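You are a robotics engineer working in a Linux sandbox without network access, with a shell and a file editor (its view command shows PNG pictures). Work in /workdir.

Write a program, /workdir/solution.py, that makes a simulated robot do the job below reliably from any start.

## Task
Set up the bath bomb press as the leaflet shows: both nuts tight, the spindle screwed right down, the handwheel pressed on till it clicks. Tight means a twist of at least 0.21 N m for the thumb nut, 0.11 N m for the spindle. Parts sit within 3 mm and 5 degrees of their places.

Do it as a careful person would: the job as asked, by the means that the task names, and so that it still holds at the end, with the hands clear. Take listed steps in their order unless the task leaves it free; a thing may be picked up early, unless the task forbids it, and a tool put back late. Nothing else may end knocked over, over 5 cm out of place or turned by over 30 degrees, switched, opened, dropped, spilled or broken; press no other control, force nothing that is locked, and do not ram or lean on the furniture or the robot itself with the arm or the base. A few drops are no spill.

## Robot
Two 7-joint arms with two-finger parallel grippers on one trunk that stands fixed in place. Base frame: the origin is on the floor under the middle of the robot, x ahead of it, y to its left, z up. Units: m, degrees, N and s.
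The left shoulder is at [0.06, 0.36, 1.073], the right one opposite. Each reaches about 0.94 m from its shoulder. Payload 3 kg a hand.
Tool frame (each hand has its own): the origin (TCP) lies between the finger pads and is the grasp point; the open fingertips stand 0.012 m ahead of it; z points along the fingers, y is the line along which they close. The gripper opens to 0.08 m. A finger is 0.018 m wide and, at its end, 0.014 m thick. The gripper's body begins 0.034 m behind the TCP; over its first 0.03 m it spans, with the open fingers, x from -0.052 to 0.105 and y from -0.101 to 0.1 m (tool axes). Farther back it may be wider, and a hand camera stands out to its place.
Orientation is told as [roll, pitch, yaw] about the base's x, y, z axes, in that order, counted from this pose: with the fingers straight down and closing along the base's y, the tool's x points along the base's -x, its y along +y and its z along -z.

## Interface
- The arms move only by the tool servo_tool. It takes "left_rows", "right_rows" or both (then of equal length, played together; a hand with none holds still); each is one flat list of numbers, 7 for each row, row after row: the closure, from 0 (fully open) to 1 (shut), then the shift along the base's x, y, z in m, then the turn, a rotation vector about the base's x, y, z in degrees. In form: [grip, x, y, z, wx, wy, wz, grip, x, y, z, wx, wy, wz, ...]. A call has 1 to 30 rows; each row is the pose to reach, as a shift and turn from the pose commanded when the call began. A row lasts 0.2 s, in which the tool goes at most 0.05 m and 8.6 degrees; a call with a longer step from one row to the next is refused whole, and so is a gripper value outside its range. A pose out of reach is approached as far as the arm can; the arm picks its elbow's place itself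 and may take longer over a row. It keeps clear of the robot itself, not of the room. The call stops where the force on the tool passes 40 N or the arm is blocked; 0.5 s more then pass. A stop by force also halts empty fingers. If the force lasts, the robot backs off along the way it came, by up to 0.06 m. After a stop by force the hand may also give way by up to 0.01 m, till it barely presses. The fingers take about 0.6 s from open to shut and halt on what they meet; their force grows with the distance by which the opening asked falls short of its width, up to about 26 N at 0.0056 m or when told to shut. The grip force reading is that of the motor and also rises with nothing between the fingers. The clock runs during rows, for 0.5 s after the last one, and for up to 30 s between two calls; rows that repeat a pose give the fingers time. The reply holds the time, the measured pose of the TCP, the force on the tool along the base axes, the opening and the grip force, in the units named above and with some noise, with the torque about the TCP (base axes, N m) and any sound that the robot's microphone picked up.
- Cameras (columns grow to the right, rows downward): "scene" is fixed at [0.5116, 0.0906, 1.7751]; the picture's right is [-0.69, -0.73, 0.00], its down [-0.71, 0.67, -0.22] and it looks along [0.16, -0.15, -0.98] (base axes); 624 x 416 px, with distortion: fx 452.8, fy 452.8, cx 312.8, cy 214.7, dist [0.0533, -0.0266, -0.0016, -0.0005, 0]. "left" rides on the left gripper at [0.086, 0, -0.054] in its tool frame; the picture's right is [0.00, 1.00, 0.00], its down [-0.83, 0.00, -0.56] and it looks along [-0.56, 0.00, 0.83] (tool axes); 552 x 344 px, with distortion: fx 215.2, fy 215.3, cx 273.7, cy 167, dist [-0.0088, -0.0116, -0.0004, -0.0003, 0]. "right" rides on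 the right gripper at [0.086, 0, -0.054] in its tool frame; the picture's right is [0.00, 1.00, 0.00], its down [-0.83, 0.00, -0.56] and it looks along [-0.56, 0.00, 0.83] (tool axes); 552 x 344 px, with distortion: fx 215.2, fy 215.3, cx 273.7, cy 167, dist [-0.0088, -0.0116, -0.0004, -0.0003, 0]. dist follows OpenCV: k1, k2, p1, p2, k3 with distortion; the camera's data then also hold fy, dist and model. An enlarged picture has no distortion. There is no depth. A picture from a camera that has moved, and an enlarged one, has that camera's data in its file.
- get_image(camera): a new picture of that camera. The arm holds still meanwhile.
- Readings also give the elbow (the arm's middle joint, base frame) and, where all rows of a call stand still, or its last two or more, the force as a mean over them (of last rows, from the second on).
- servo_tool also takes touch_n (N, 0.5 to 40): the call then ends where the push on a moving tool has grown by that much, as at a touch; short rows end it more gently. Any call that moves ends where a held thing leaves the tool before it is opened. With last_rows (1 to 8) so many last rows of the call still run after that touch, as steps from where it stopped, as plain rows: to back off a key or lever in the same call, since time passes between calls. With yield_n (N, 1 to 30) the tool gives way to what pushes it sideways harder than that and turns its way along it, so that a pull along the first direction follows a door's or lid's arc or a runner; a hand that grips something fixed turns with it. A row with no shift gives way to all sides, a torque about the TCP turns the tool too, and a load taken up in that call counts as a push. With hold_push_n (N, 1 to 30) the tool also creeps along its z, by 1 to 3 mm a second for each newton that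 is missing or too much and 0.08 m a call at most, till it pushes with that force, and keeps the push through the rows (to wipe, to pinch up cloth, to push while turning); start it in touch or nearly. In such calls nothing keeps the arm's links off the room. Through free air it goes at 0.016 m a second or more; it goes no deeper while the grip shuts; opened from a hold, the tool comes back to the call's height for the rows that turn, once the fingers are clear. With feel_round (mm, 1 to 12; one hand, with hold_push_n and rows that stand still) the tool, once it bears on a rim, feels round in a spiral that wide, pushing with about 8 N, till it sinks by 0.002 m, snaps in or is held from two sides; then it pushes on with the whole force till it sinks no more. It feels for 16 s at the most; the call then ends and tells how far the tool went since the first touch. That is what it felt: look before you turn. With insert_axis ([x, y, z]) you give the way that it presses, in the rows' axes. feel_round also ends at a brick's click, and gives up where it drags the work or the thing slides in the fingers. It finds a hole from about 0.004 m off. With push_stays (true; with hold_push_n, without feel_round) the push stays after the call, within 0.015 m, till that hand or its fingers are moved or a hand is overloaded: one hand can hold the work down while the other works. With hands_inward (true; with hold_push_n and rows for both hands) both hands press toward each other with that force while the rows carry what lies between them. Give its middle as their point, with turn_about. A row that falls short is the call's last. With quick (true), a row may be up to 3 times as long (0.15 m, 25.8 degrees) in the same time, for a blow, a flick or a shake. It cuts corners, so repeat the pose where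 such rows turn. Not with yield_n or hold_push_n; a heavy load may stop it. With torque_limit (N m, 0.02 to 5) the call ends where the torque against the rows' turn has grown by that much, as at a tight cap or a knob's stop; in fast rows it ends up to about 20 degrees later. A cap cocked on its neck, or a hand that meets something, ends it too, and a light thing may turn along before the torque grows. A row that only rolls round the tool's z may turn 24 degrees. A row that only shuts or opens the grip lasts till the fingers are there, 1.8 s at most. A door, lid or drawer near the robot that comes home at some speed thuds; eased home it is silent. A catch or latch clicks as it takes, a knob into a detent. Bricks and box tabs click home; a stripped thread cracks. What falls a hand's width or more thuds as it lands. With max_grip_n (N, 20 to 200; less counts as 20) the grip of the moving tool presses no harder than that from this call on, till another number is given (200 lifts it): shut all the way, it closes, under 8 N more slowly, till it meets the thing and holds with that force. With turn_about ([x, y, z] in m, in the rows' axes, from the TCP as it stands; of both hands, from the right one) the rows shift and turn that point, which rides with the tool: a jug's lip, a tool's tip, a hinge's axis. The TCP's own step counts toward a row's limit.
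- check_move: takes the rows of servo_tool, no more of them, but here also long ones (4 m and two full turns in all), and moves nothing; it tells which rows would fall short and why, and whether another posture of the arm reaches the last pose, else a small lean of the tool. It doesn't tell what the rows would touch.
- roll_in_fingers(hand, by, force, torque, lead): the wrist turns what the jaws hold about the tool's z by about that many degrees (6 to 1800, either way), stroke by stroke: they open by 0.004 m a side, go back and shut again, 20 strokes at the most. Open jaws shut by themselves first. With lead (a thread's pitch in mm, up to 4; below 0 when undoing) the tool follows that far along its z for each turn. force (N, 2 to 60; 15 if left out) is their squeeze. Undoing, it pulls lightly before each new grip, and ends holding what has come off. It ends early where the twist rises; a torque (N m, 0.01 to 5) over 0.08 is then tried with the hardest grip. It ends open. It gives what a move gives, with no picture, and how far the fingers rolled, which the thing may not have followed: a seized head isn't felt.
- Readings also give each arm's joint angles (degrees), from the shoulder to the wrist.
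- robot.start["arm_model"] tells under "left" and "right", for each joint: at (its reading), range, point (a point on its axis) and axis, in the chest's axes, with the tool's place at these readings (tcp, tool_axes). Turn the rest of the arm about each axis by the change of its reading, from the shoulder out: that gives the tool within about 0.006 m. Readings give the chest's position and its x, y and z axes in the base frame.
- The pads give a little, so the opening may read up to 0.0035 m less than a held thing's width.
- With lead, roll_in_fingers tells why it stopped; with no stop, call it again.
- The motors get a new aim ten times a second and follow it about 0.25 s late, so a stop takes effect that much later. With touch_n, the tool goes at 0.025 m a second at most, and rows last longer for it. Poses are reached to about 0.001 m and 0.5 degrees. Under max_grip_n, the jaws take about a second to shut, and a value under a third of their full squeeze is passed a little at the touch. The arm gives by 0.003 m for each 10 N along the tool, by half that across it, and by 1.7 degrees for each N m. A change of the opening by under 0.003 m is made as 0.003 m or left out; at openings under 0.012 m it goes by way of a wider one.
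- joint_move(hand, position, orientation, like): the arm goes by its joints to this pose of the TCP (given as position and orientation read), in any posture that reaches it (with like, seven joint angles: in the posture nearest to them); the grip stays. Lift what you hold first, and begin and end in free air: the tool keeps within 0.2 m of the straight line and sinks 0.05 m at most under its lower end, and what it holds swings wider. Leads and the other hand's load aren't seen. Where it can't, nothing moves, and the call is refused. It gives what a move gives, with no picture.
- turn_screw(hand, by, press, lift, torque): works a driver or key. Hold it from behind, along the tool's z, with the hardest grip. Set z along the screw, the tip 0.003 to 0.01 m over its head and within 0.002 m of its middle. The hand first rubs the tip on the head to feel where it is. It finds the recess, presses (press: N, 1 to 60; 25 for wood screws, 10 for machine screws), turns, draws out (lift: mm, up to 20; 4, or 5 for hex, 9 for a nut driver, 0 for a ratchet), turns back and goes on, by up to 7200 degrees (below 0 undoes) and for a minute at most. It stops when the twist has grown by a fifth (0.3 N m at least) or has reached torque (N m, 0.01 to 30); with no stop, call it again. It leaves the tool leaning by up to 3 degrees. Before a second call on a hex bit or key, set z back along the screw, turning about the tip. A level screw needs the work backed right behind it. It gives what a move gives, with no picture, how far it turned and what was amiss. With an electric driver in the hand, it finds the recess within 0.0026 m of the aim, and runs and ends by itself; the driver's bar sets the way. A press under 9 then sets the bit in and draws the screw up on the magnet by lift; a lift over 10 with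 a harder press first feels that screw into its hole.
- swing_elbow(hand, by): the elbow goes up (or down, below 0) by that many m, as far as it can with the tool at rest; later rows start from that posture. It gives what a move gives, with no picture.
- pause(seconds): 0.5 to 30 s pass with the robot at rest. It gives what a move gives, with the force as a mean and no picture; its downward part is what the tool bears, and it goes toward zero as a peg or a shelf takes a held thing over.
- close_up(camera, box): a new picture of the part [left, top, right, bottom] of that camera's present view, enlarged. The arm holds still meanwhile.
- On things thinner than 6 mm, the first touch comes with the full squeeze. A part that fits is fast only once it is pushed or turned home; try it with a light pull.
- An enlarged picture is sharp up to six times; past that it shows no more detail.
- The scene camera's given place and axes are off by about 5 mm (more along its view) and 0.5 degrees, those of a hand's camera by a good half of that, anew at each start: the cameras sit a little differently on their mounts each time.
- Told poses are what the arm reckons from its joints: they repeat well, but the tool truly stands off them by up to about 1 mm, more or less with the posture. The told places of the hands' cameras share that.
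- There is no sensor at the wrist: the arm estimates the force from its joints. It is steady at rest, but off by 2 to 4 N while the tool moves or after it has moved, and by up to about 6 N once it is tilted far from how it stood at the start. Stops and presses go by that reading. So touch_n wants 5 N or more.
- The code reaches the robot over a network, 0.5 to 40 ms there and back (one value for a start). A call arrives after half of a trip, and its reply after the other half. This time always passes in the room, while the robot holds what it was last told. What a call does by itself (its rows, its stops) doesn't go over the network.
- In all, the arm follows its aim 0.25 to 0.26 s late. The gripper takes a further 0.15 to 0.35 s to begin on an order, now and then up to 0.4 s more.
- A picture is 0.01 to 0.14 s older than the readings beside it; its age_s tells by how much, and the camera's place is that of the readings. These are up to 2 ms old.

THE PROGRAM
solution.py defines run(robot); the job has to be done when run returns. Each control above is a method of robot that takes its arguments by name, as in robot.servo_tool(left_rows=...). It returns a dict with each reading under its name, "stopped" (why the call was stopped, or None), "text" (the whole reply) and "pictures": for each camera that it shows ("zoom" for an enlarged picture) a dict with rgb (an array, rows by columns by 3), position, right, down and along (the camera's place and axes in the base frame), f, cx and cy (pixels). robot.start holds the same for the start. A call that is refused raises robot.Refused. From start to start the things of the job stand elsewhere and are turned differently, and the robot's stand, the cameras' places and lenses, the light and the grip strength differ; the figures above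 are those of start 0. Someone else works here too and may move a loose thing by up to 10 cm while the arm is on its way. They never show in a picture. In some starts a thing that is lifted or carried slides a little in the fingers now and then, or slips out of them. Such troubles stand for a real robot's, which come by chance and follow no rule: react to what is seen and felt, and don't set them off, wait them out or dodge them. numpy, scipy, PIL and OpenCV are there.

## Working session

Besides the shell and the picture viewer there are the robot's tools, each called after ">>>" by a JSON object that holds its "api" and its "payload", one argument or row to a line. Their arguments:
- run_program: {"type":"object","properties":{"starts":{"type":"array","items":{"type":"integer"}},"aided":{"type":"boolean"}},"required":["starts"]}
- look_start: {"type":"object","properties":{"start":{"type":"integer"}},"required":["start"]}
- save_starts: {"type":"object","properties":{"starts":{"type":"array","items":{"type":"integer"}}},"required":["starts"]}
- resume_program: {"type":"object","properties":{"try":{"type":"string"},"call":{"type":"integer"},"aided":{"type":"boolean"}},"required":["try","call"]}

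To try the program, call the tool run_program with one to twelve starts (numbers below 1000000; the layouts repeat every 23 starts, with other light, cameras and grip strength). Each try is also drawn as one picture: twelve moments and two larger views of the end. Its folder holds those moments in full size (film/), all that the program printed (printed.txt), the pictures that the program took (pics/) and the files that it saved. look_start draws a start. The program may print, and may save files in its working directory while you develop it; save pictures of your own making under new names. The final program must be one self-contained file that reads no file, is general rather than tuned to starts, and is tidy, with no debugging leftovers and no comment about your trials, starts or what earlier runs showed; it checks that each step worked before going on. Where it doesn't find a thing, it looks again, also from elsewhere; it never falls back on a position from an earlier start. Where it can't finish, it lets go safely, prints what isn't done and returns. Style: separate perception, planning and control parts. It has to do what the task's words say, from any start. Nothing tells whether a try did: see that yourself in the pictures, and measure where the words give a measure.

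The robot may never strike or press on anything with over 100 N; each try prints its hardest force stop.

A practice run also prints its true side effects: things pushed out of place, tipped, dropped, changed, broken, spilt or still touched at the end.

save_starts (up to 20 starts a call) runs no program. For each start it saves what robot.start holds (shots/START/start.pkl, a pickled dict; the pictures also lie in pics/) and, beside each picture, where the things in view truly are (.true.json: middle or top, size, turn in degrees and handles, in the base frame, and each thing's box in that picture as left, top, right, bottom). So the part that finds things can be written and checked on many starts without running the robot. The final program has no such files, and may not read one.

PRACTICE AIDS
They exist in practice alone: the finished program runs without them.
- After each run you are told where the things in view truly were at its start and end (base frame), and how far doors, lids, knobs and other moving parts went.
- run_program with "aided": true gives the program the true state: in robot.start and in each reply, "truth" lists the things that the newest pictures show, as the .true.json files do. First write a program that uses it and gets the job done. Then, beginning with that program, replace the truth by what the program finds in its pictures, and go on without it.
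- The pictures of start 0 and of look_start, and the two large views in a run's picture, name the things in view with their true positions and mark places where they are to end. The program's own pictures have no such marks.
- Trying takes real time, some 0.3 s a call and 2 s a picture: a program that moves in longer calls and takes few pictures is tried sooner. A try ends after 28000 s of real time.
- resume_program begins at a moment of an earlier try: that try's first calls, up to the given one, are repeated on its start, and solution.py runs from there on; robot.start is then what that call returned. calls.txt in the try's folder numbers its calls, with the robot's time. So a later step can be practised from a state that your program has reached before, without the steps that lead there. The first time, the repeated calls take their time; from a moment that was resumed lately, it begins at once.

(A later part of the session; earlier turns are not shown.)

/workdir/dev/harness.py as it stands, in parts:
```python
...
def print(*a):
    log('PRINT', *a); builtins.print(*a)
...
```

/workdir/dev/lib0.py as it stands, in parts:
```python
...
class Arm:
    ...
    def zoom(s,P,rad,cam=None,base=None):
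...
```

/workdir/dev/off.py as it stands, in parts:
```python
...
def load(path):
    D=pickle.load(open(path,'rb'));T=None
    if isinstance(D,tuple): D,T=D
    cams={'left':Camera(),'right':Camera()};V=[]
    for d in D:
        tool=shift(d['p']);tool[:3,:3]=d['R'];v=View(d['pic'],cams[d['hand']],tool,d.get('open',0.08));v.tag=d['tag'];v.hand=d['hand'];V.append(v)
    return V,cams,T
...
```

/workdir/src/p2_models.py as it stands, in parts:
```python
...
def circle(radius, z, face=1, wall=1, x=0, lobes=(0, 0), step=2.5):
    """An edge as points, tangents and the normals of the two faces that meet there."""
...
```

View /workdir/runs/054_start70/film.png

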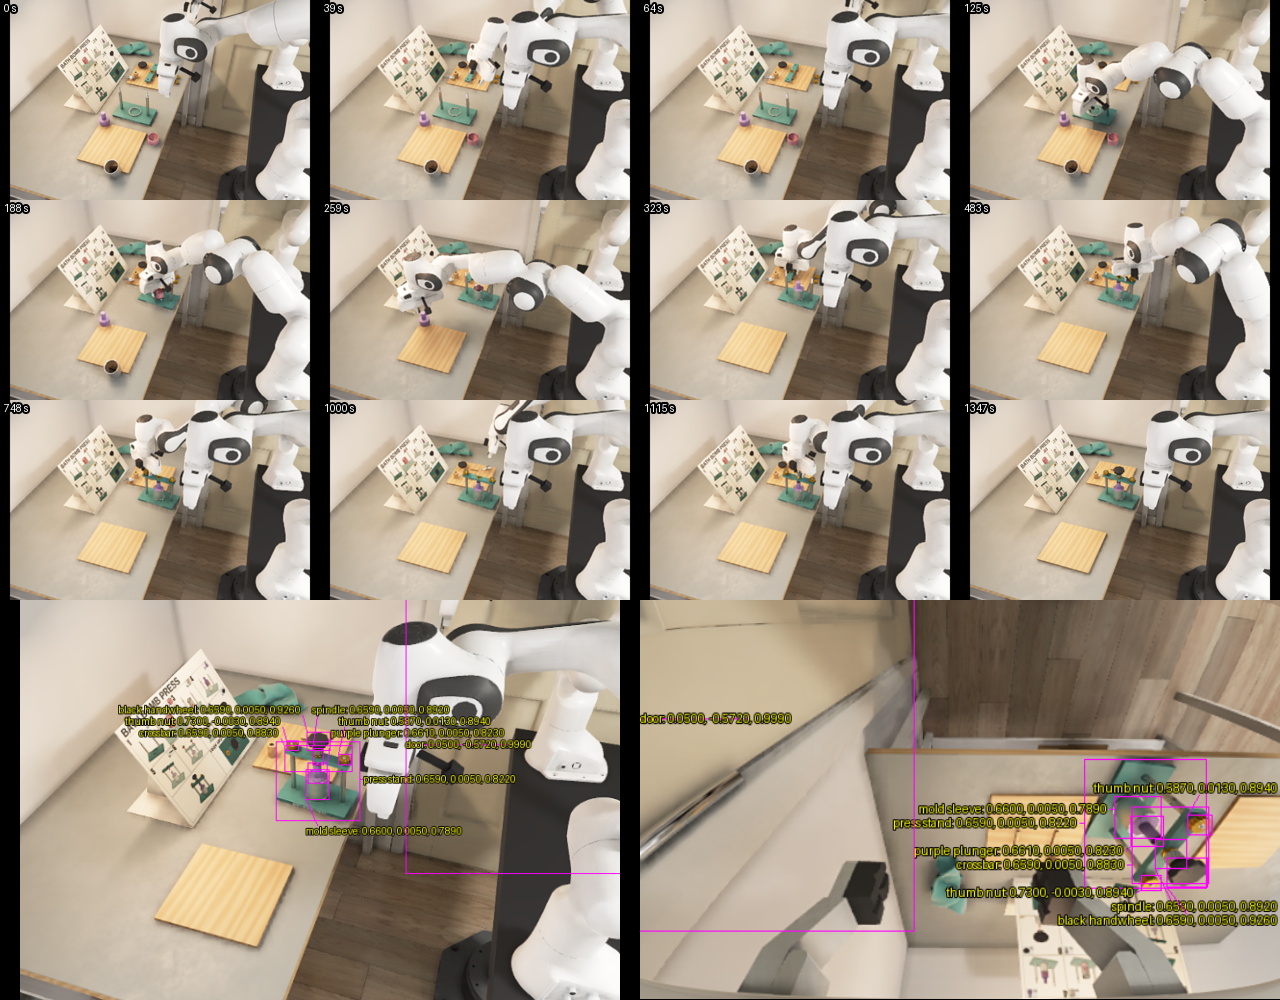

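```bash
cd /workdir; grep -n -B3 -A3 "force passed" runs/054_start51/log.txt | cut -c1-260; for r in runs/054_start*; do echo $r; grep "roll_in_fingers\|DONE [4567]" $r/log.txt | sed "s/.*'by': \([0-9]*\).*'torque': \([0-9.]*\).*rolled: \([0-9.]*\) | strokes: \([0-9]*\)\(.*\)/\1:\2:\3\5/; s/ | stopped: the twist.*/*/; s/.*DONE/|/" | tr '\n' ' '; echo; grep -h "heard" $r/log.txt | cut -c1-200; done
```

```text
31-  153/ 210 #89   find_stand fitted 0
32-  153/ 210 #89   stand_slide [-0.065 -0.02   0.   ]
33-  167/ 221 #94    refit True stand [0.7204 0.0397 0.8224] t0 e0.81 c0.87 n225 o25
34:  171/ 224 #96      . servo_tool {'touch_n': 9} stopped in row 7 (left hand): force passed its limit at 40 N (the readings are from after the stop); cp is now the measured one
35-  171/ 224 #96     creep touched True p [0.6932 0.0418 0.7664] lean 0.2 open 0.0205 short [-0.4  0.1 -3.4]
36-  188/ 245 #107    refit True stand [0.6582 0.0241 0.8222] t0 e0.79 c0.80 n876 o26
37-  188/ 245 #107   find_stand fitted 0
runs/054_start46
| 4 720:0.3:720.0 720:0.3:720.0 720:0.3:720.0 360:0.3:116.0* 360:0.3:360.0 360:0.3:44.0* | 5 720:0.3:720.0 720:0.3:720.0 720:0.3:720.0 360:0.3:46.0* 360:0.3:36.0* | 6 720:0.2:720.0 720:0.2:720.0 720:0.2:693.0* 720:0.2:2.0* | 7 
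 1323/1903 #463      . servo_tool {'hold_push_n': 26, 'insert_axis': [0, 0, -1]} heard: snap
runs/054_start49
| 4 720:0.3:720.0 720:0.3:720.0 720:0.3:683.0* 720:0.3:1.0* | 5 720:0.3:720.0 720:0.3:720.0 720:0.3:720.0 360:0.3:21.0* | 6 720:0.2:720.0 720:0.2:720.0 720:0.2:683.0* 720:0.2:2.0* | 7 
  445/ 511 #244      . servo_tool {} heard: thud | stopped in row 10 (right hand): the held thing left the tool; cp is now the measured one
 1588/2133 #624      . servo_tool {'hold_push_n': 26, 'insert_axis': [0, 0, -1]} heard: snap
runs/054_start51
| 4 720:0.3:720.0 720:0.3:720.0 720:0.3:686.0* 360:0.3:181.0* | 5 720:0.3:720.0 720:0.3:720.0 720:0.3:701.0* 360:0.3:1.0* | 6 720:0.2:720.0 720:0.2:720.0 720:0.2:683.0* 360:0.2:0.0* | 7 
 1379/2072 #513      . servo_tool {'hold_push_n': 26, 'insert_axis': [0, 0, -1]} heard: snap
runs/054_start52
| 4 720:0.3:720.0 720:0.3:720.0 720:0.3:720.0 360:0.3:12.0* | 5 720:0.3:720.0 720:0.3:720.0 720:0.3:720.0 360:0.3:2.0* | 6 720:0.2:720.0 720:0.2:720.0 720:0.2:684.0* 720:0.2:1.0* | 7 
 1268/1870 #471      . servo_tool {'hold_push_n': 18, 'insert_axis': [0, 0, -1]} heard: snap
runs/054_start55
| 4 720:0.3:720.0 720:0.3:720.0 720:0.3:720.0 360:0.3:11.0* | 5 720:0.3:720.0 720:0.3:720.0 720:0.3:720.0 360:0.3:12.0* | 6 720:0.2:720.0 720:0.2:720.0 720:0.2:672.0* 360:0.2:2.0* | 7 
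 1225/1833 #455      . servo_tool {'hold_push_n': 26, 'insert_axis': [0, 0, -1]} heard: snap
runs/054_start56
| 4 720:0.3:720.0 720:0.3:720.0 720:0.3:720.0 360:0.3:21.0* | 5 720:0.3:720.0 720:0.3:720.0 720:0.3:720.0 360:0.3:21.0* | 6 720:0.2:720.0 720:0.2:720.0 720:0.2:683.0* 360:0.2:2.0* | 7 
 1356/1937 #519      . servo_tool {'hold_push_n': 18, 'insert_axis': [0, 0, -1]} heard: snap
runs/054_start57
| 4 720:0.3:720.0 720:0.3:720.0 720:0.3:720.0 360:0.3:21.0* | 5 720:0.3:720.0 720:0.3:720.0 720:0.3:720.0 360:0.3:21.0* | 6 720:0.2:720.0 720:0.2:720.0 720:0.2:683.0* 360:0.2:2.0* | 7 
 1415/2026 #558      . servo_tool {'hold_push_n': 26, 'insert_axis': [0, 0, -1]} heard: snap
runs/054_start58
| 4 720:0.3:720.0 720:0.3:720.0 720:0.3:720.0 360:0.3:11.0* | 5 720:0.3:720.0 720:0.3:720.0 720:0.3:720.0 360:0.3:46.0* 360:0.3:198.0* | 6 720:0.2:720.0 720:0.2:720.0 720:0.2:683.0* 360:0.2:2.0* | 7 
  417/ 503 #244      . servo_tool {} heard: thud | stopped in row 7 (right hand): the held thing left the tool; cp is now the measured one
 1670/2267 #715      . servo_tool {'hold_push_n': 26, 'insert_axis': [0, 0, -1]} heard: snap
runs/054_start59
| 4 720:0.3:720.0 720:0.3:720.0 720:0.3:720.0 360:0.3:11.0* | 5 720:0.3:720.0 720:0.3:720.0 720:0.3:720.0 360:0.3:21.0* | 6 720:0.2:720.0 720:0.2:720.0 720:0.2:672.0* 360:0.2:2.0* | 7 
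 1275/1864 #462      . servo_tool {'hold_push_n': 18, 'insert_axis': [0, 0, -1]} heard: snap
runs/054_start60
| 4 720:0.3:720.0 720:0.3:720.0 720:0.3:720.0 360:0.3:2.0* | 5 720:0.3:720.0 720:0.3:720.0 720:0.3:720.0 360:0.3:21.0* | 6 720:0.2:720.0 720:0.2:720.0 720:0.2:683.0* 360:0.2:2.0* | 7 
 1368/1971 #540      . servo_tool {'hold_push_n': 26, 'insert_axis': [0, 0, -1]} heard: snap
runs/054_start61
| 4 720:0.3:720.0 720:0.3:720.0 720:0.3:720.0 360:0.3:2.0* | 5 720:0.3:720.0 720:0.3:720.0 720:0.3:720.0 360:0.3:11.0* | 6 720:0.2:720.0 720:0.2:720.0 720:0.2:683.0* 360:0.2:2.0* | 7 
 1370/1971 #525      . servo_tool {'hold_push_n': 26, 'insert_axis': [0, 0, -1]} heard: snap
runs/054_start70
| 4 720:0.3:720.0 720:0.3:720.0 720:0.3:720.0 360:0.3:11.0* | 5 720:0.3:720.0 720:0.3:720.0 720:0.3:720.0 720:0.3:21.0* 360:0.3:39.0* | 6 720:0.2:720.0 720:0.2:720.0 720:0.2:692.0* 720:0.2:2.0* | 7 
 1319/1900 #552      . servo_tool {'hold_push_n': 18, 'insert_axis': [0, 0, -1]} heard: snap
```

```bash
cd /workdir && ./build final && cmp solution.py versions/final2.py && wc solution.py && tail -5 solution.py && grep -n "open(\|pickle\|truth\|imwrite" solution.py
```

```text
  2167  12873 107061 solution.py
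            print('The press is set up.')


def run(robot):
    Job(robot).run()
```

>>> {"api": "run_program", "payload": {
  "starts": [16,17,18,19,20,21,22,71,72,73,76,77],
  "aided": false
}}

```text
start 16: the program ran to its end; ended at 1380 s after 599 calls; force stops 0; side effects: none; picture: runs/055_start16/film.png
truly, at the start (base frame, m): press stand middle [0.716, 0.106, 0.822], turned -56.0 degrees; pink mold cup middle [0.655, 0.274, 0.766], turned -161.0 degrees; mold sleeve middle [0.708, 0.521, 0.769], turned -161.0 degrees; purple plunger middle [0.812, 0.306, 0.787], turned -90.0 degrees; crossbar middle [0.758, -0.175, 0.768], turned -90.0 degrees; thumb nut middle [0.666, -0.087, 0.757], turned -7.0 degrees; thumb nut middle [0.613, -0.169, 0.747], turned -54.0 degrees; spindle middle [0.811, -0.132, 0.764], turned 120.0 degrees; black handwheel middle [0.838, -0.23, 0.763], turned -90.0 degrees; parts board middle [0.758, -0.175, 0.765], turned -90.0 degrees; parts board middle [0.747, 0.356, 0.745], turned -90.0 degrees; teal washcloth middle [0.955, -0.38, 0.763], its own corners [[0.95, -0.389, 0.743], [1.063, -0.402, 0.745], [1.004, -0.433, 0.776], [0.826, -0.407, 0.743]], 26% lying open
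truly, at the end (base frame, m): press stand middle [0.689, 0.079, 0.822], turned -57.0 degrees; pink mold cup middle [0.689, 0.078, 0.77], turned -156.0 degrees; mold sleeve middle [0.689, 0.079, 0.789], turned -46.0 degrees; purple plunger middle [0.689, 0.079, 0.823], turned -79.0 degrees; crossbar middle [0.689, 0.079, 0.883], turned -56.0 degrees; thumb nut middle [0.728, 0.018, 0.894], turned 2.0 degrees; thumb nut middle [0.649, 0.139, 0.894], turned -82.0 degrees; spindle middle [0.689, 0.079, 0.892], turned -130.0 degrees; black handwheel middle [0.689, 0.079, 0.926], turned -48.0 degrees; door middle [0.05, -0.572, 0.999], turned to 0.0 degrees (shut 0.0, open 100.0)
truly, parts that move: door turns from 0 (shut) to 100 (open) degrees: 0 at the start, 0 to 0 on the way, 0 at the end
Trouble: the sleeve slipped out of the fingers.
The press is set up.

start 17: the program ran to its end; ended at 1260 s after 498 calls; force stops 0; side effects: none; picture: runs/055_start17/film.png
truly, at the start (base frame, m): press stand middle [0.697, 0.094, 0.822], turned -170.0 degrees; pink mold cup middle [0.639, 0.244, 0.766], turned -28.0 degrees; mold sleeve middle [0.731, 0.344, 0.779], turned -177.0 degrees; purple plunger middle [0.786, 0.254, 0.787], turned 23.0 degrees; crossbar middle [0.758, -0.225, 0.768], turned -90.0 degrees; thumb nut middle [0.653, -0.155, 0.757], turned -134.0 degrees; thumb nut middle [0.683, -0.265, 0.757], turned -90.0 degrees; spindle middle [0.815, -0.208, 0.764], turned -173.0 degrees; black handwheel middle [0.868, -0.36, 0.758], turned -102.0 degrees; parts board middle [0.731, 0.352, 0.745], turned -87.0 degrees; parts board middle [0.758, -0.225, 0.765], turned -90.0 degrees
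truly, at the end (base frame, m): press stand middle [0.67, -0.015, 0.822], turned -172.0 degrees; pink mold cup middle [0.671, -0.015, 0.77], turned -46.0 degrees; mold sleeve middle [0.671, -0.015, 0.789], turned 169.0 degrees; purple plunger middle [0.671, -0.016, 0.823], turned 9.0 degrees; crossbar middle [0.67, -0.015, 0.883], turned -172.0 degrees; thumb nut middle [0.599, -0.025, 0.894], turned -141.0 degrees; thumb nut middle [0.742, -0.005, 0.894], turned -76.0 degrees; spindle middle [0.67, -0.015, 0.892], turned -11.0 degrees; black handwheel middle [0.67, -0.015, 0.926], turned 31.0 degrees
The press is set up.

start 18: the program ran to its end; ended at 1595 s after 640 calls; force stops 0; side effects: none; picture: runs/055_start18/film.png
truly, at the start (base frame, m): press stand middle [0.708, 0.008, 0.822], turned 21.0 degrees; pink mold cup middle [0.632, 0.211, 0.764], turned 39.0 degrees; mold sleeve middle [0.796, 0.31, 0.779], turned 98.0 degrees; purple plunger middle [0.822, 0.141, 0.782], turned -80.0 degrees; crossbar middle [0.758, -0.275, 0.768], turned -90.0 degrees; thumb nut middle [0.672, -0.246, 0.757], turned 5.0 degrees; thumb nut middle [0.624, -0.318, 0.754], turned 93.0 degrees; spindle middle [0.903, -0.288, 0.753], turned -86.0 degrees; black handwheel middle [0.838, -0.33, 0.763], turned -90.0 degrees; parts board middle [0.762, 0.277, 0.745], turned -91.0 degrees; parts board middle [0.758, -0.275, 0.765], turned -90.0 degrees; bath bomb press leaflet middle [1.025, 0.05, 0.873], turned -92.0 degrees
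truly, at the end (base frame, m): press stand middle [0.676, -0.037, 0.822], turned 22.0 degrees; pink mold cup middle [0.676, -0.038, 0.77], turned 100.0 degrees; mold sleeve middle [0.677, -0.038, 0.789], turned 98.0 degrees; purple plunger middle [0.677, -0.038, 0.823], turned -23.0 degrees; crossbar middle [0.677, -0.037, 0.883], turned -158.0 degrees; thumb nut middle [0.609, -0.064, 0.894], turned 20.0 degrees; thumb nut middle [0.743, -0.01, 0.894], turned -27.0 degrees; spindle middle [0.677, -0.037, 0.892], turned -8.0 degrees; black handwheel middle [0.677, -0.037, 0.926], turned -68.0 degrees
Trouble: the fingers missed the thumb nut.
The press is set up.

start 19: the program ran to its end; ended at 1402 s after 564 calls; force stops 0; side effects: none; picture: runs/055_start19/film.png
truly, at the start (base frame, m): press stand middle [0.736, 0.105, 0.822], turned -33.0 degrees; pink mold cup middle [0.678, 0.317, 0.766], turned 96.0 degrees; mold sleeve middle [0.728, 0.412, 0.779], turned 29.0 degrees; purple plunger middle [0.883, 0.248, 0.782], turned -113.0 degrees; crossbar middle [0.758, -0.175, 0.768], turned -90.0 degrees; thumb nut middle [0.617, -0.12, 0.747], turned -150.0 degrees; thumb nut middle [0.613, -0.225, 0.747], turned -49.0 degrees; spindle middle [0.846, -0.16, 0.764], turned 142.0 degrees; black handwheel middle [0.838, -0.23, 0.763], turned -90.0 degrees; parts board middle [0.758, -0.175, 0.765], turned -90.0 degrees; parts board middle [0.773, 0.375, 0.745], turned -90.0 degrees
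truly, at the end (base frame, m): press stand middle [0.679, 0.057, 0.822], turned -33.0 degrees; pink mold cup middle [0.68, 0.057, 0.77], turned 14.0 degrees; mold sleeve middle [0.681, 0.057, 0.789], turned -26.0 degrees; purple plunger middle [0.681, 0.058, 0.823], turned 170.0 degrees; crossbar middle [0.678, 0.057, 0.883], turned 148.0 degrees; thumb nut middle [0.74, 0.018, 0.894], turned 163.0 degrees; thumb nut middle [0.619, 0.095, 0.894], turned 11.0 degrees; spindle middle [0.678, 0.057, 0.892], turned 156.0 degrees; black handwheel middle [0.678, 0.057, 0.926], turned -55.0 degrees; door middle [0.05, -0.572, 0.999], turned to 0.0 degrees (shut 0.0, open 100.0)
truly, parts that move: door turns from 0 (shut) to 100 (open) degrees: 0 at the start, 0 to 0 on the way, 0 at the end
The press is set up.

start 20: the program ran to its end; ended at 1192 s after 573 calls; force stops 0; side effects: none; picture: runs/055_start20/film.png
truly, at the start (base frame, m): press stand middle [0.771, 0.132, 0.822], turned 165.0 degrees; pink mold cup middle [0.596, 0.352, 0.756], turned 42.0 degrees; mold sleeve middle [0.766, 0.394, 0.779], turned 164.0 degrees; purple plunger middle [0.872, 0.258, 0.782], turned -177.0 degrees; crossbar middle [0.755, -0.161, 0.768], turned -94.0 degrees; thumb nut middle [0.625, -0.121, 0.749], turned -27.0 degrees; thumb nut middle [0.702, -0.197, 0.757], turned -31.0 degrees; spindle middle [0.883, -0.131, 0.755], turned 6.0 degrees; black handwheel middle [0.816, -0.301, 0.758], turned -15.0 degrees; parts board middle [0.755, -0.161, 0.765], turned -94.0 degrees; parts board middle [0.747, 0.37, 0.745], turned -90.0 degrees
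truly, at the end (base frame, m): press stand middle [0.669, 0.045, 0.822], turned 162.0 degrees; pink mold cup middle [0.67, 0.045, 0.77], turned 79.0 degrees; mold sleeve middle [0.67, 0.044, 0.789], turned 123.0 degrees; purple plunger middle [0.671, 0.045, 0.823], turned 110.0 degrees; crossbar middle [0.669, 0.046, 0.883], turned 161.0 degrees; thumb nut middle [0.601, 0.067, 0.894], turned 27.0 degrees; thumb nut middle [0.737, 0.022, 0.894], turned 8.0 degrees; spindle middle [1.056, -0.116, 0.753], turned -133.0 degrees; black handwheel middle [0.803, -0.32, 0.758], turned 8.0 degrees; door middle [0.05, -0.572, 0.999], turned to 0.0 degrees (shut 0.0, open 100.0)
truly, parts that move: door turns from 0 (shut) to 100 (open) degrees: 0 at the start, 0 to 0 on the way, 0 at the end
Trouble: there is no way to take the spindle.
Trouble: there is no way to take the spindle.
Trouble: there is no way to take the spindle.
Trouble: there is no way to take the spindle.
Trouble: there is no way to take the spindle.
Trouble: there is no way to take the spindle.
Not done: spindle screwed down, handwheel pressed on.

start 21: the program ran to its end; ended at 1653 s after 655 calls; force stops 0; side effects: none; picture: runs/055_start21/film.png
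truly, at the start (base frame, m): press stand middle [0.788, 0.061, 0.822], turned -5.0 degrees; pink mold cup middle [0.6, 0.195, 0.756], turned -22.0 degrees; mold sleeve middle [0.815, 0.357, 0.779], turned -87.0 degrees; purple plunger middle [0.843, 0.176, 0.787], turned 46.0 degrees; crossbar middle [0.755, -0.289, 0.768], turned -90.0 degrees; thumb nut middle [0.628, -0.253, 0.753], turned 146.0 degrees; thumb nut middle [0.702, -0.308, 0.757], turned -22.0 degrees; spindle middle [0.905, -0.274, 0.753], turned 76.0 degrees; black handwheel middle [0.848, -0.39, 0.763], turned -15.0 degrees; parts board middle [0.755, -0.289, 0.765], turned -90.0 degrees; parts board middle [0.755, 0.283, 0.745], turned -95.0 degrees
truly, at the end (base frame, m): press stand middle [0.673, -0.001, 0.822], turned -2.0 degrees; pink mold cup middle [0.672, -0.001, 0.77], turned -24.0 degrees; mold sleeve middle [0.672, 0.0, 0.789], turned -123.0 degrees; purple plunger middle [0.672, 0.0, 0.823], turned 99.0 degrees; crossbar middle [0.672, -0.002, 0.883], turned 178.0 degrees; thumb nut middle [0.745, -0.004, 0.894], turned -75.0 degrees; thumb nut middle [0.601, 0.001, 0.894], turned -39.0 degrees; spindle middle [0.672, -0.002, 0.892], turned 125.0 degrees; black handwheel middle [0.672, -0.002, 0.926], turned 20.0 degrees
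Trouble: the plunger slipped out of the fingers.
Trouble: the thumb nut has been moved.
The press is set up.

start 22: the program ran to its end; ended at 1615 s after 715 calls; force stops 0; side effects: none; picture: runs/055_start22/film.png
truly, at the start (base frame, m): press stand middle [0.745, 0.086, 0.822], turned 56.0 degrees; pink mold cup middle [0.641, 0.361, 0.763], turned 16.0 degrees; mold sleeve middle [0.721, 0.452, 0.779], turned 156.0 degrees; purple plunger middle [0.879, 0.267, 0.782], turned 140.0 degrees; crossbar middle [0.758, -0.175, 0.768], turned -90.0 degrees; thumb nut middle [0.602, -0.165, 0.747], turned -177.0 degrees; thumb nut middle [0.683, -0.215, 0.757], turned -90.0 degrees; spindle middle [0.86, -0.101, 0.764], turned -79.0 degrees; black handwheel middle [0.838, -0.23, 0.763], turned -90.0 degrees; parts board middle [0.758, -0.175, 0.765], turned -90.0 degrees
truly, at the end (base frame, m): press stand middle [0.665, 0.068, 0.822], turned 52.0 degrees; pink mold cup middle [0.665, 0.067, 0.77], turned -49.0 degrees; mold sleeve middle [0.665, 0.067, 0.789], turned 75.0 degrees; purple plunger middle [0.666, 0.066, 0.823], turned 147.0 degrees; crossbar middle [0.665, 0.068, 0.883], turned -128.0 degrees; thumb nut middle [0.62, 0.011, 0.894], turned -12.0 degrees; thumb nut middle [0.709, 0.124, 0.894], turned -131.0 degrees; spindle middle [0.665, 0.068, 0.892], turned 158.0 degrees; black handwheel middle [0.665, 0.068, 0.926], turned -43.0 degrees; door middle [0.05, -0.572, 0.999], turned to 0.0 degrees (shut 0.0, open 100.0)
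truly, parts that move: door turns from 0 (shut) to 100 (open) degrees: 0 at the start, 0 to 0 on the way, 0 at the end
Trouble: the thumb nut slipped out of the fingers.
The press is set up.

start 71: the program ran to its end; ended at 1414 s after 509 calls; force stops 0; side effects: none; picture: runs/055_start71/film.png
truly, at the start (base frame, m): press stand middle [0.692, 0.008, 0.822], turned 58.0 degrees; pink mold cup middle [0.609, 0.188, 0.761], turned -110.0 degrees; mold sleeve middle [0.748, 0.439, 0.775], turned 63.0 degrees; purple plunger middle [0.809, 0.227, 0.787], turned -83.0 degrees; crossbar middle [0.747, -0.278, 0.768], turned -96.0 degrees; thumb nut middle [0.793, -0.271, 0.757], turned -12.0 degrees; thumb nut middle [0.675, -0.287, 0.757], turned 144.0 degrees; spindle middle [0.877, -0.26, 0.755], turned 87.0 degrees; black handwheel middle [0.814, -0.398, 0.763], turned -25.0 degrees; parts board middle [0.74, 0.303, 0.745], turned -83.0 degrees; parts board middle [0.747, -0.278, 0.765], turned -96.0 degrees
truly, at the end (base frame, m): press stand middle [0.671, -0.004, 0.822], turned 59.0 degrees; pink mold cup middle [0.671, -0.003, 0.77], turned -98.0 degrees; mold sleeve middle [0.671, -0.002, 0.789], turned 63.0 degrees; purple plunger middle [0.671, -0.002, 0.823], turned -125.0 degrees; crossbar middle [0.671, -0.004, 0.883], turned -121.0 degrees; thumb nut middle [0.708, 0.058, 0.894], turned -47.0 degrees; thumb nut middle [0.634, -0.066, 0.894], turned 162.0 degrees; spindle middle [0.671, -0.004, 0.892], turned -85.0 degrees; black handwheel middle [0.671, -0.004, 0.926], turned 14.0 degrees
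The press is set up.

start 72: the program ran to its end; ended at 1540 s after 581 calls; force stops 1, the hardest at 40 N; side effects: none; picture: runs/055_start72/film.png
truly, at the start (base frame, m): press stand middle [0.794, -0.083, 0.822], turned -97.0 degrees; pink mold cup middle [0.668, 0.08, 0.756], turned -132.0 degrees; mold sleeve middle [0.76, 0.216, 0.779], turned 150.0 degrees; purple plunger middle [0.881, 0.125, 0.787], turned -90.0 degrees; crossbar middle [0.802, -0.394, 0.768], turned -100.0 degrees; thumb nut middle [0.712, -0.308, 0.757], turned -120.0 degrees; thumb nut middle [0.688, -0.393, 0.757], turned -33.0 degrees; spindle middle [0.942, -0.38, 0.755], turned 39.0 degrees; black handwheel middle [0.852, -0.492, 0.763], turned -57.0 degrees; parts board middle [0.816, 0.175, 0.745], turned -90.0 degrees; parts board middle [0.802, -0.394, 0.765], turned -100.0 degrees
truly, at the end (base frame, m): press stand middle [0.717, -0.067, 0.822], turned -97.0 degrees; pink mold cup middle [0.717, -0.068, 0.77], turned -169.0 degrees; mold sleeve middle [0.716, -0.068, 0.789], turned 121.0 degrees; purple plunger middle [0.715, -0.069, 0.823], turned -143.0 degrees; crossbar middle [0.718, -0.067, 0.883], turned -97.0 degrees; thumb nut middle [0.726, 0.004, 0.894], turned -113.0 degrees; thumb nut middle [0.708, -0.139, 0.894], turned 8.0 degrees; spindle middle [0.718, -0.067, 0.892], turned -72.0 degrees; black handwheel middle [0.718, -0.067, 0.926], turned -31.0 degrees
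The press is set up.

start 73: the program ran to its end; ended at 1371 s after 539 calls; force stops 0; side effects: none; picture: runs/055_start73/film.png
truly, at the start (base frame, m): press stand middle [0.784, -0.021, 0.822], turned 60.0 degrees; pink mold cup middle [0.645, 0.326, 0.766], turned 113.0 degrees; mold sleeve middle [0.753, 0.375, 0.779], turned -126.0 degrees; purple plunger middle [0.823, 0.179, 0.787], turned -38.0 degrees; crossbar middle [0.758, -0.275, 0.768], turned -90.0 degrees; thumb nut middle [0.631, -0.222, 0.753], turned -34.0 degrees; thumb nut middle [0.602, -0.296, 0.747], turned -167.0 degrees; spindle middle [0.866, -0.207, 0.764], turned -128.0 degrees; black handwheel middle [0.838, -0.33, 0.763], turned -90.0 degrees; parts board middle [0.755, 0.269, 0.745], turned -93.0 degrees; parts board middle [0.758, -0.275, 0.765], turned -90.0 degrees
truly, at the end (base frame, m): press stand middle [0.687, -0.035, 0.822], turned 61.0 degrees; pink mold cup middle [0.687, -0.034, 0.77], turned 61.0 degrees; mold sleeve middle [0.687, -0.033, 0.789], turned 176.0 degrees; purple plunger middle [0.688, -0.033, 0.823], turned -98.0 degrees; crossbar middle [0.688, -0.034, 0.883], turned -119.0 degrees; thumb nut middle [0.652, -0.098, 0.894], turned 94.0 degrees; thumb nut middle [0.722, 0.028, 0.894], turned -70.0 degrees; spindle middle [0.688, -0.034, 0.892], turned 80.0 degrees; black handwheel middle [0.688, -0.034, 0.926], turned -59.0 degrees
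Trouble: the spindle has been moved.
The press is set up.

start 76: the program ran to its end; ended at 1729 s after 743 calls; force stops 0; side effects: none; picture: runs/055_start76/film.png
truly, at the start (base frame, m): press stand middle [0.694, 0.052, 0.822], turned -3.0 degrees; pink mold cup middle [0.594, 0.303, 0.756], turned -31.0 degrees; mold sleeve middle [0.804, 0.439, 0.779], turned 156.0 degrees; purple plunger middle [0.817, 0.244, 0.787], turned 165.0 degrees; crossbar middle [0.756, -0.237, 0.768], turned -93.0 degrees; thumb nut middle [0.629, -0.156, 0.75], turned -144.0 degrees; thumb nut middle [0.679, -0.273, 0.757], turned -93.0 degrees; spindle middle [0.882, -0.184, 0.756], turned -13.0 degrees; black handwheel middle [0.819, -0.338, 0.763], turned 86.0 degrees; parts board middle [0.756, -0.237, 0.765], turned -93.0 degrees; parts board middle [0.751, 0.358, 0.745], turned -94.0 degrees
truly, at the end (base frame, m): press stand middle [0.664, 0.014, 0.822], turned -3.0 degrees; pink mold cup middle [0.664, 0.014, 0.77], turned 25.0 degrees; mold sleeve middle [0.664, 0.014, 0.789], turned -48.0 degrees; purple plunger middle [0.665, 0.013, 0.823], turned 146.0 degrees; crossbar middle [0.664, 0.013, 0.883], turned 177.0 degrees; thumb nut middle [0.592, 0.019, 0.894], turned 161.0 degrees; thumb nut middle [0.735, 0.01, 0.894], turned 142.0 degrees; spindle middle [0.664, 0.013, 0.892], turned -40.0 degrees; black handwheel middle [0.664, 0.013, 0.926], turned 117.0 degrees
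Trouble: the sleeve slipped out of the fingers.
Trouble: the thumb nut has been moved.
Trouble: the thumb nut slipped out of the fingers.
The press is set up.

start 77: the program ran to its end; ended at 1136 s after 525 calls; force stops 0; side effects: none; picture: runs/055_start77/film.png
truly, at the start (base frame, m): press stand middle [0.748, 0.088, 0.822], turned 176.0 degrees; pink mold cup middle [0.631, 0.272, 0.766], turned 51.0 degrees; mold sleeve middle [0.829, 0.452, 0.779], turned 129.0 degrees; purple plunger middle [0.88, 0.274, 0.782], turned -162.0 degrees; crossbar middle [0.767, -0.189, 0.768], turned -73.0 degrees; thumb nut middle [0.627, -0.223, 0.747], turned -111.0 degrees; thumb nut middle [0.706, -0.222, 0.757], turned 50.0 degrees; spindle middle [0.844, -0.16, 0.764], turned 128.0 degrees; black handwheel middle [0.855, -0.25, 0.763], turned -99.0 degrees; parts board middle [0.767, -0.189, 0.765], turned -73.0 degrees; parts board middle [0.74, 0.374, 0.745], turned -87.0 degrees; teal washcloth middle [0.955, -0.38, 0.763], its own corners [[0.95, -0.389, 0.743], [1.063, -0.402, 0.745], [1.004, -0.433, 0.776], [0.826, -0.407, 0.743]], 26% lying open
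truly, at the end (base frame, m): press stand middle [0.668, 0.006, 0.822], turned 177.0 degrees; pink mold cup middle [0.668, 0.006, 0.77], turned 34.0 degrees; mold sleeve middle [0.668, 0.006, 0.789], turned 98.0 degrees; purple plunger middle [0.669, 0.006, 0.823], turned 140.0 degrees; crossbar middle [0.668, 0.006, 0.883], turned 177.0 degrees; thumb nut middle [0.596, 0.01, 0.894], turned -99.0 degrees; thumb nut middle [0.74, 0.002, 0.894], turned 50.0 degrees; spindle middle [0.721, -0.267, 0.764], turned -180.0 degrees; black handwheel middle [0.855, -0.25, 0.763], turned -99.0 degrees; door middle [0.05, -0.572, 0.999], turned to 0.0 degrees (shut 0.0, open 100.0)
truly, parts that move: door turns from 0 (shut) to 100 (open) degrees: 0 at the start, 0 to 0 on the way, 0 at the end
Trouble: there is no clear path for the right arm.
Trouble: there is no clear path for the right arm.
Trouble: there is no clear path for the right arm.
Trouble: there is no clear path for the right arm.
Trouble: there is no clear path for the right arm.
Trouble: there is no clear path for the right arm.
Not done: spindle screwed down, handwheel pressed on.
```

View /workdir/runs/055_start20/film.png

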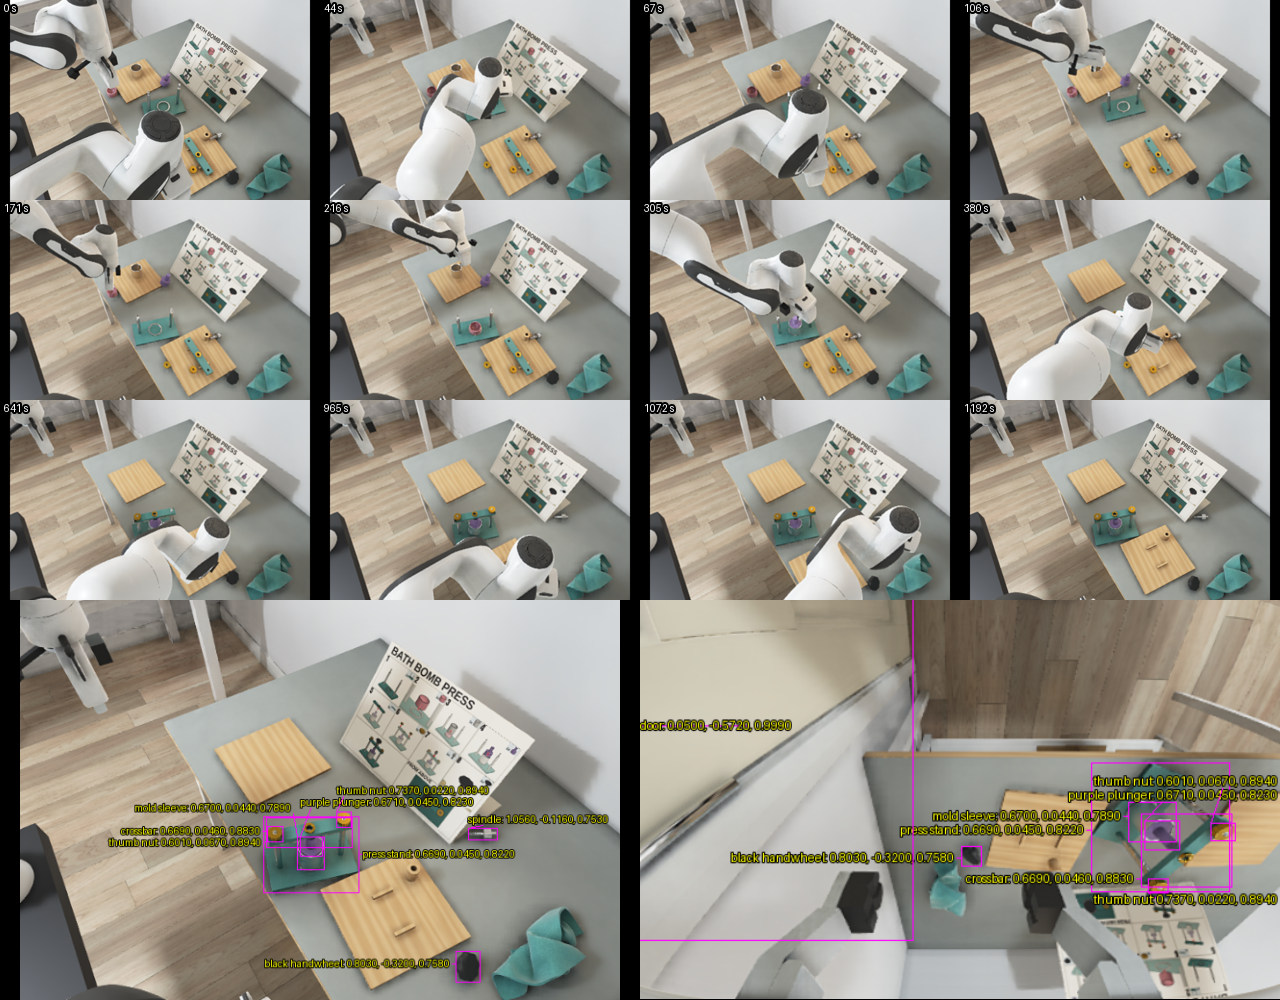

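View /workdir/runs/055_start77/film.png

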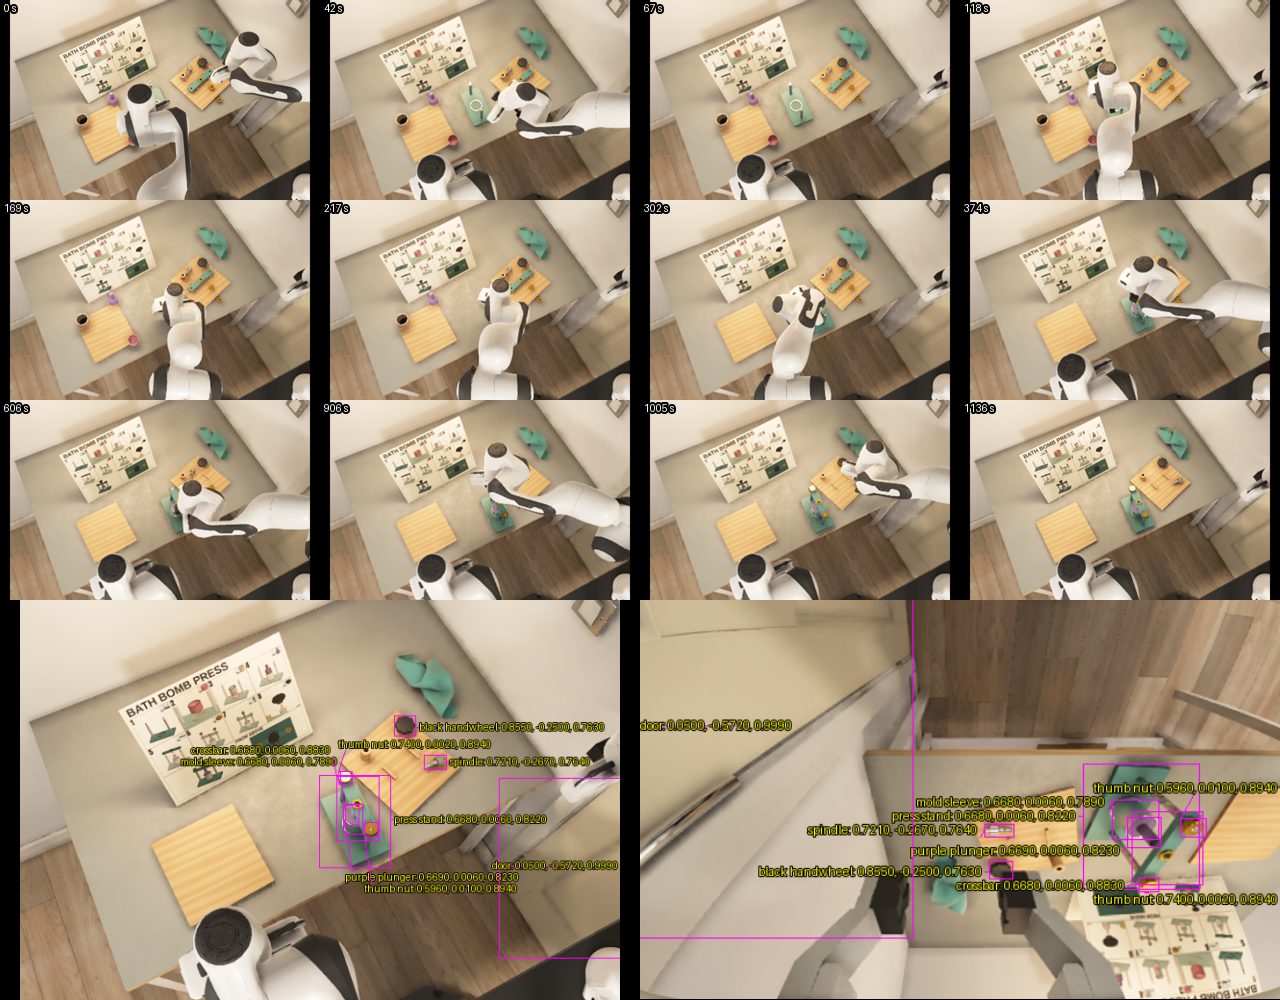

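```bash
cd /workdir; ls runs/055_start20 runs/055_start20/film; ls runs/055_start20/pics | wc -l; ls runs/055_start20/pics | head -12; tail -60 runs/055_start77/calls.txt | cut -c1-220; cat /tmp/seq.py
```

```text
runs/055_start20:
calls.txt
film
film.png
pics
printed.txt
solution.py

runs/055_start20/film:
00_0s.png
01_44s.png
02_67s.png
03_106s.png
04_171s.png
05_216s.png
06_305s.png
07_380s.png
08_641s.png
09_965s.png
10_1072s.png
11_1192s.png
238
000_left.json
000_left.png
000_right.json
000_right.png
000_scene.json
000_scene.png
009_zoom.json
009_zoom.png
011_zoom.json
011_zoom.png
014_zoom.json
014_zoom.png
466 1047.1 s servo_tool
467 1048.3 s joint_move
468 1049.5 s servo_tool
469 1049.5 s close_up
470 1052.5 s servo_tool
471 1053.5 s servo_tool
472 1053.5 s close_up
473 1055.8 s servo_tool
474 1057.7 s servo_tool
475 1058.7 s joint_move
476 1060.4 s servo_tool
477 1061.3 s joint_move
478 1061.3 s close_up
479 1065.1 s servo_tool
480 1067.3 s pause
481 1068.8 s pause
482 1069.9 s servo_tool
483 1071.4 s servo_tool
484 1073.9 s servo_tool
485 1073.9 s close_up
486 1077.5 s servo_tool
487 1078.6 s joint_move
488 1079.7 s servo_tool
489 1079.7 s close_up
490 1082.7 s servo_tool
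491 1083.6 s servo_tool
492 1083.6 s close_up
493 1086.0 s servo_tool
494 1087.9 s servo_tool
495 1088.8 s joint_move
496 1090.7 s servo_tool
497 1091.6 s joint_move
498 1091.7 s close_up
499 1095.0 s servo_tool
500 1097.2 s pause
501 1098.7 s pause
502 1099.8 s servo_tool
503 1101.3 s servo_tool
504 1103.9 s servo_tool
505 1103.9 s close_up
506 1107.4 s servo_tool
507 1108.5 s joint_move
508 1109.7 s servo_tool
509 1109.7 s close_up
510 1112.8 s servo_tool
511 1113.7 s servo_tool
512 1113.7 s close_up
513 1116.1 s servo_tool
514 1118.1 s servo_tool
515 1119.1 s joint_move
516 1120.8 s servo_tool
517 1121.8 s joint_move
518 1121.8 s close_up
519 1125.1 s servo_tool
520 1128.1 s servo_tool
521 1129.6 s joint_move
522 1131.1 s servo_tool
523 1131.8 s joint_move
524 1133.9 s servo_tool
525 1135.5 s joint_move
import sys,glob,numpy as np,cv2
run,a,b=sys.argv[1],int(sys.argv[2]),int(sys.argv[3]); step=int(sys.argv[4]) if len(sys.argv)>4 else 1
calls=[l.split() for l in open(f'/workdir/runs/{run}/calls.txt')]
cu=[int(c[0]) for c in calls if c[-1]=='close_up']
fs=sorted(glob.glob(f'/workdir/runs/{run}/pics/*zoom.png'),key=lambda f:int(f.split('/')[-1].split('_')[0]))
ims=[]
for c,f in [x for x in zip(cu,fs) if a<=x[0]<=b][::step]:
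    im=cv2.resize(cv2.imread(f),(320,200)); cv2.putText(im,str(c),(4,18),0,0.6,(0,0,255),2); ims.append(im)
while len(ims)%6: ims.append(ims[0]*0)
cv2.imwrite('/tmp/m.png',np.vstack([np.hstack(ims[k:k+6]) for k in range(0,len(ims),6)])); print(len(cu),len(fs),len(ims))
```

```bash
cd /workdir && grep -n "roll_in\|pause" runs/055_start20/calls.txt | cut -d: -f2 | tr '\n' ';'; echo; python /tmp/seq.py 055_start20 370 470
```

```text
274 496.5 s roll_in_fingers;280 552.1 s roll_in_fingers;286 607.8 s roll_in_fingers;292 623.6 s roll_in_fingers;346 755.3 s roll_in_fingers;352 811.6 s roll_in_fingers;358 868.2 s roll_in_fingers;364 885.1 s roll_in_fingers;446 1007.7 s pause;448 1010.1 s pause;460 1029.5 s pause;462 1031.8 s pause;474 1052.1 s pause;475 1053.6 s pause;489 1076.2 s pause;490 1077.7 s pause;503 1098.2 s pause;504 1099.7 s pause;
116 116 24
```

View /tmp/m.png

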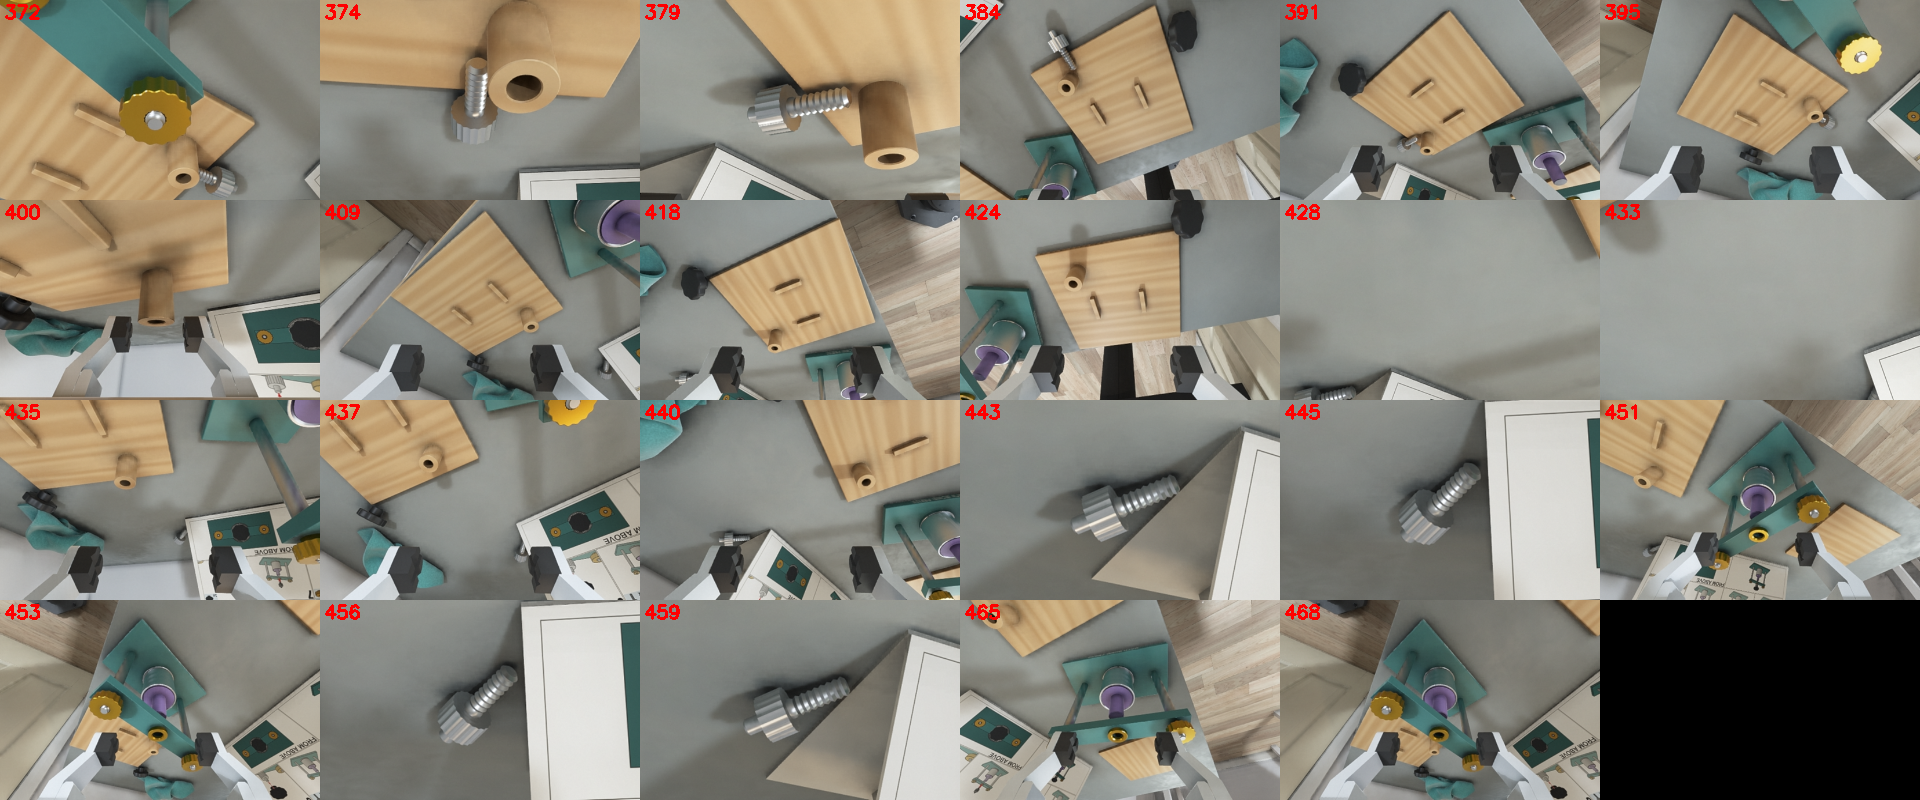

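```bash
cd /workdir && sed -n 372,412p runs/055_start20/calls.txt | tr '\n' ';'; python - <<'E'
import glob,cv2,numpy as np,json
run='055_start20'
calls=[l.split() for l in open(f'/workdir/runs/{run}/calls.txt')]
cu=[int(c[0]) for c in calls if c[-1]=='close_up']
fs=sorted(glob.glob(f'/workdir/runs/{run}/pics/*zoom.png'),key=lambda f:int(f.split('/')[-1].split('_')[0]))
d=dict(zip(cu,fs)); ims=[]
for c in (391,395,400,409):
    im=cv2.imread(d[c]); j=json.load(open(d[c][:-3]+'json')); print(c,im.shape,{k:j[k] for k in j if k in('position','f','cx','cy')})
    for p in ([0.883,-0.131,0.755],[1.056,-0.116,0.753]):
        v=np.array(p)-j['position']; z=v@j['along']; u=(int(j['f']*(v@j['right'])/z+j['cx']),int(j['f']*(v@j['down'])/z+j['cy'])); cv2.circle(im,u,14,(0,0,255),1)
    ims.append(cv2.resize(im,(828,516)))
cv2.imwrite('/tmp/m.png',np.vstack([np.hstack(ims[:2]),np.hstack(ims[2:])]))
E
```

```text
372 896.6 s close_up;373 899.6 s servo_tool;374 899.6 s close_up;375 902.2 s servo_tool;376 903.2 s joint_move;377 904.2 s servo_tool;378 905.1 s joint_move;379 905.1 s close_up;380 915.8 s servo_tool;381 917.6 s servo_tool;382 918.7 s joint_move;383 920.4 s servo_tool;384 920.5 s close_up;385 922.2 s servo_tool;386 923.0 s joint_move;387 924.9 s servo_tool;388 925.8 s joint_move;389 927.3 s servo_tool;390 928.1 s joint_move;391 928.2 s close_up;392 931.5 s servo_tool;393 932.4 s joint_move;394 933.9 s servo_tool;395 933.9 s close_up;396 935.9 s servo_tool;397 938.3 s servo_tool;398 939.6 s servo_tool;399 942.0 s servo_tool;400 942.0 s close_up;401 944.2 s servo_tool;402 945.8 s servo_tool;403 950.7 s servo_tool;404 953.0 s servo_tool;405 954.5 s servo_tool;406 956.0 s servo_tool;407 958.1 s servo_tool;408 958.8 s servo_tool;409 958.9 s close_up;410 960.8 s servo_tool;411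 961.7 s joint_move;412 963.2 s servo_tool;391 (347, 552, 3) {'position': [0.5974, -0.317, 1.0273], 'f': 322.1, 'cx': 276.8, 'cy': 151.1}
395 (347, 552, 3) {'position': [0.6428, 0.0323, 1.0285], 'f': 324.1, 'cx': 276.8, 'cy': 151.8}
400 (347, 552, 3) {'position': [0.7408, -0.063, 0.819], 'f': 250.5, 'cx': 276.5, 'cy': 123.1}
409 (347, 552, 3) {'position': [0.5165, -0.0334, 1.0283], 'f': 323.0, 'cx': 277.5, 'cy': 149.5}
```

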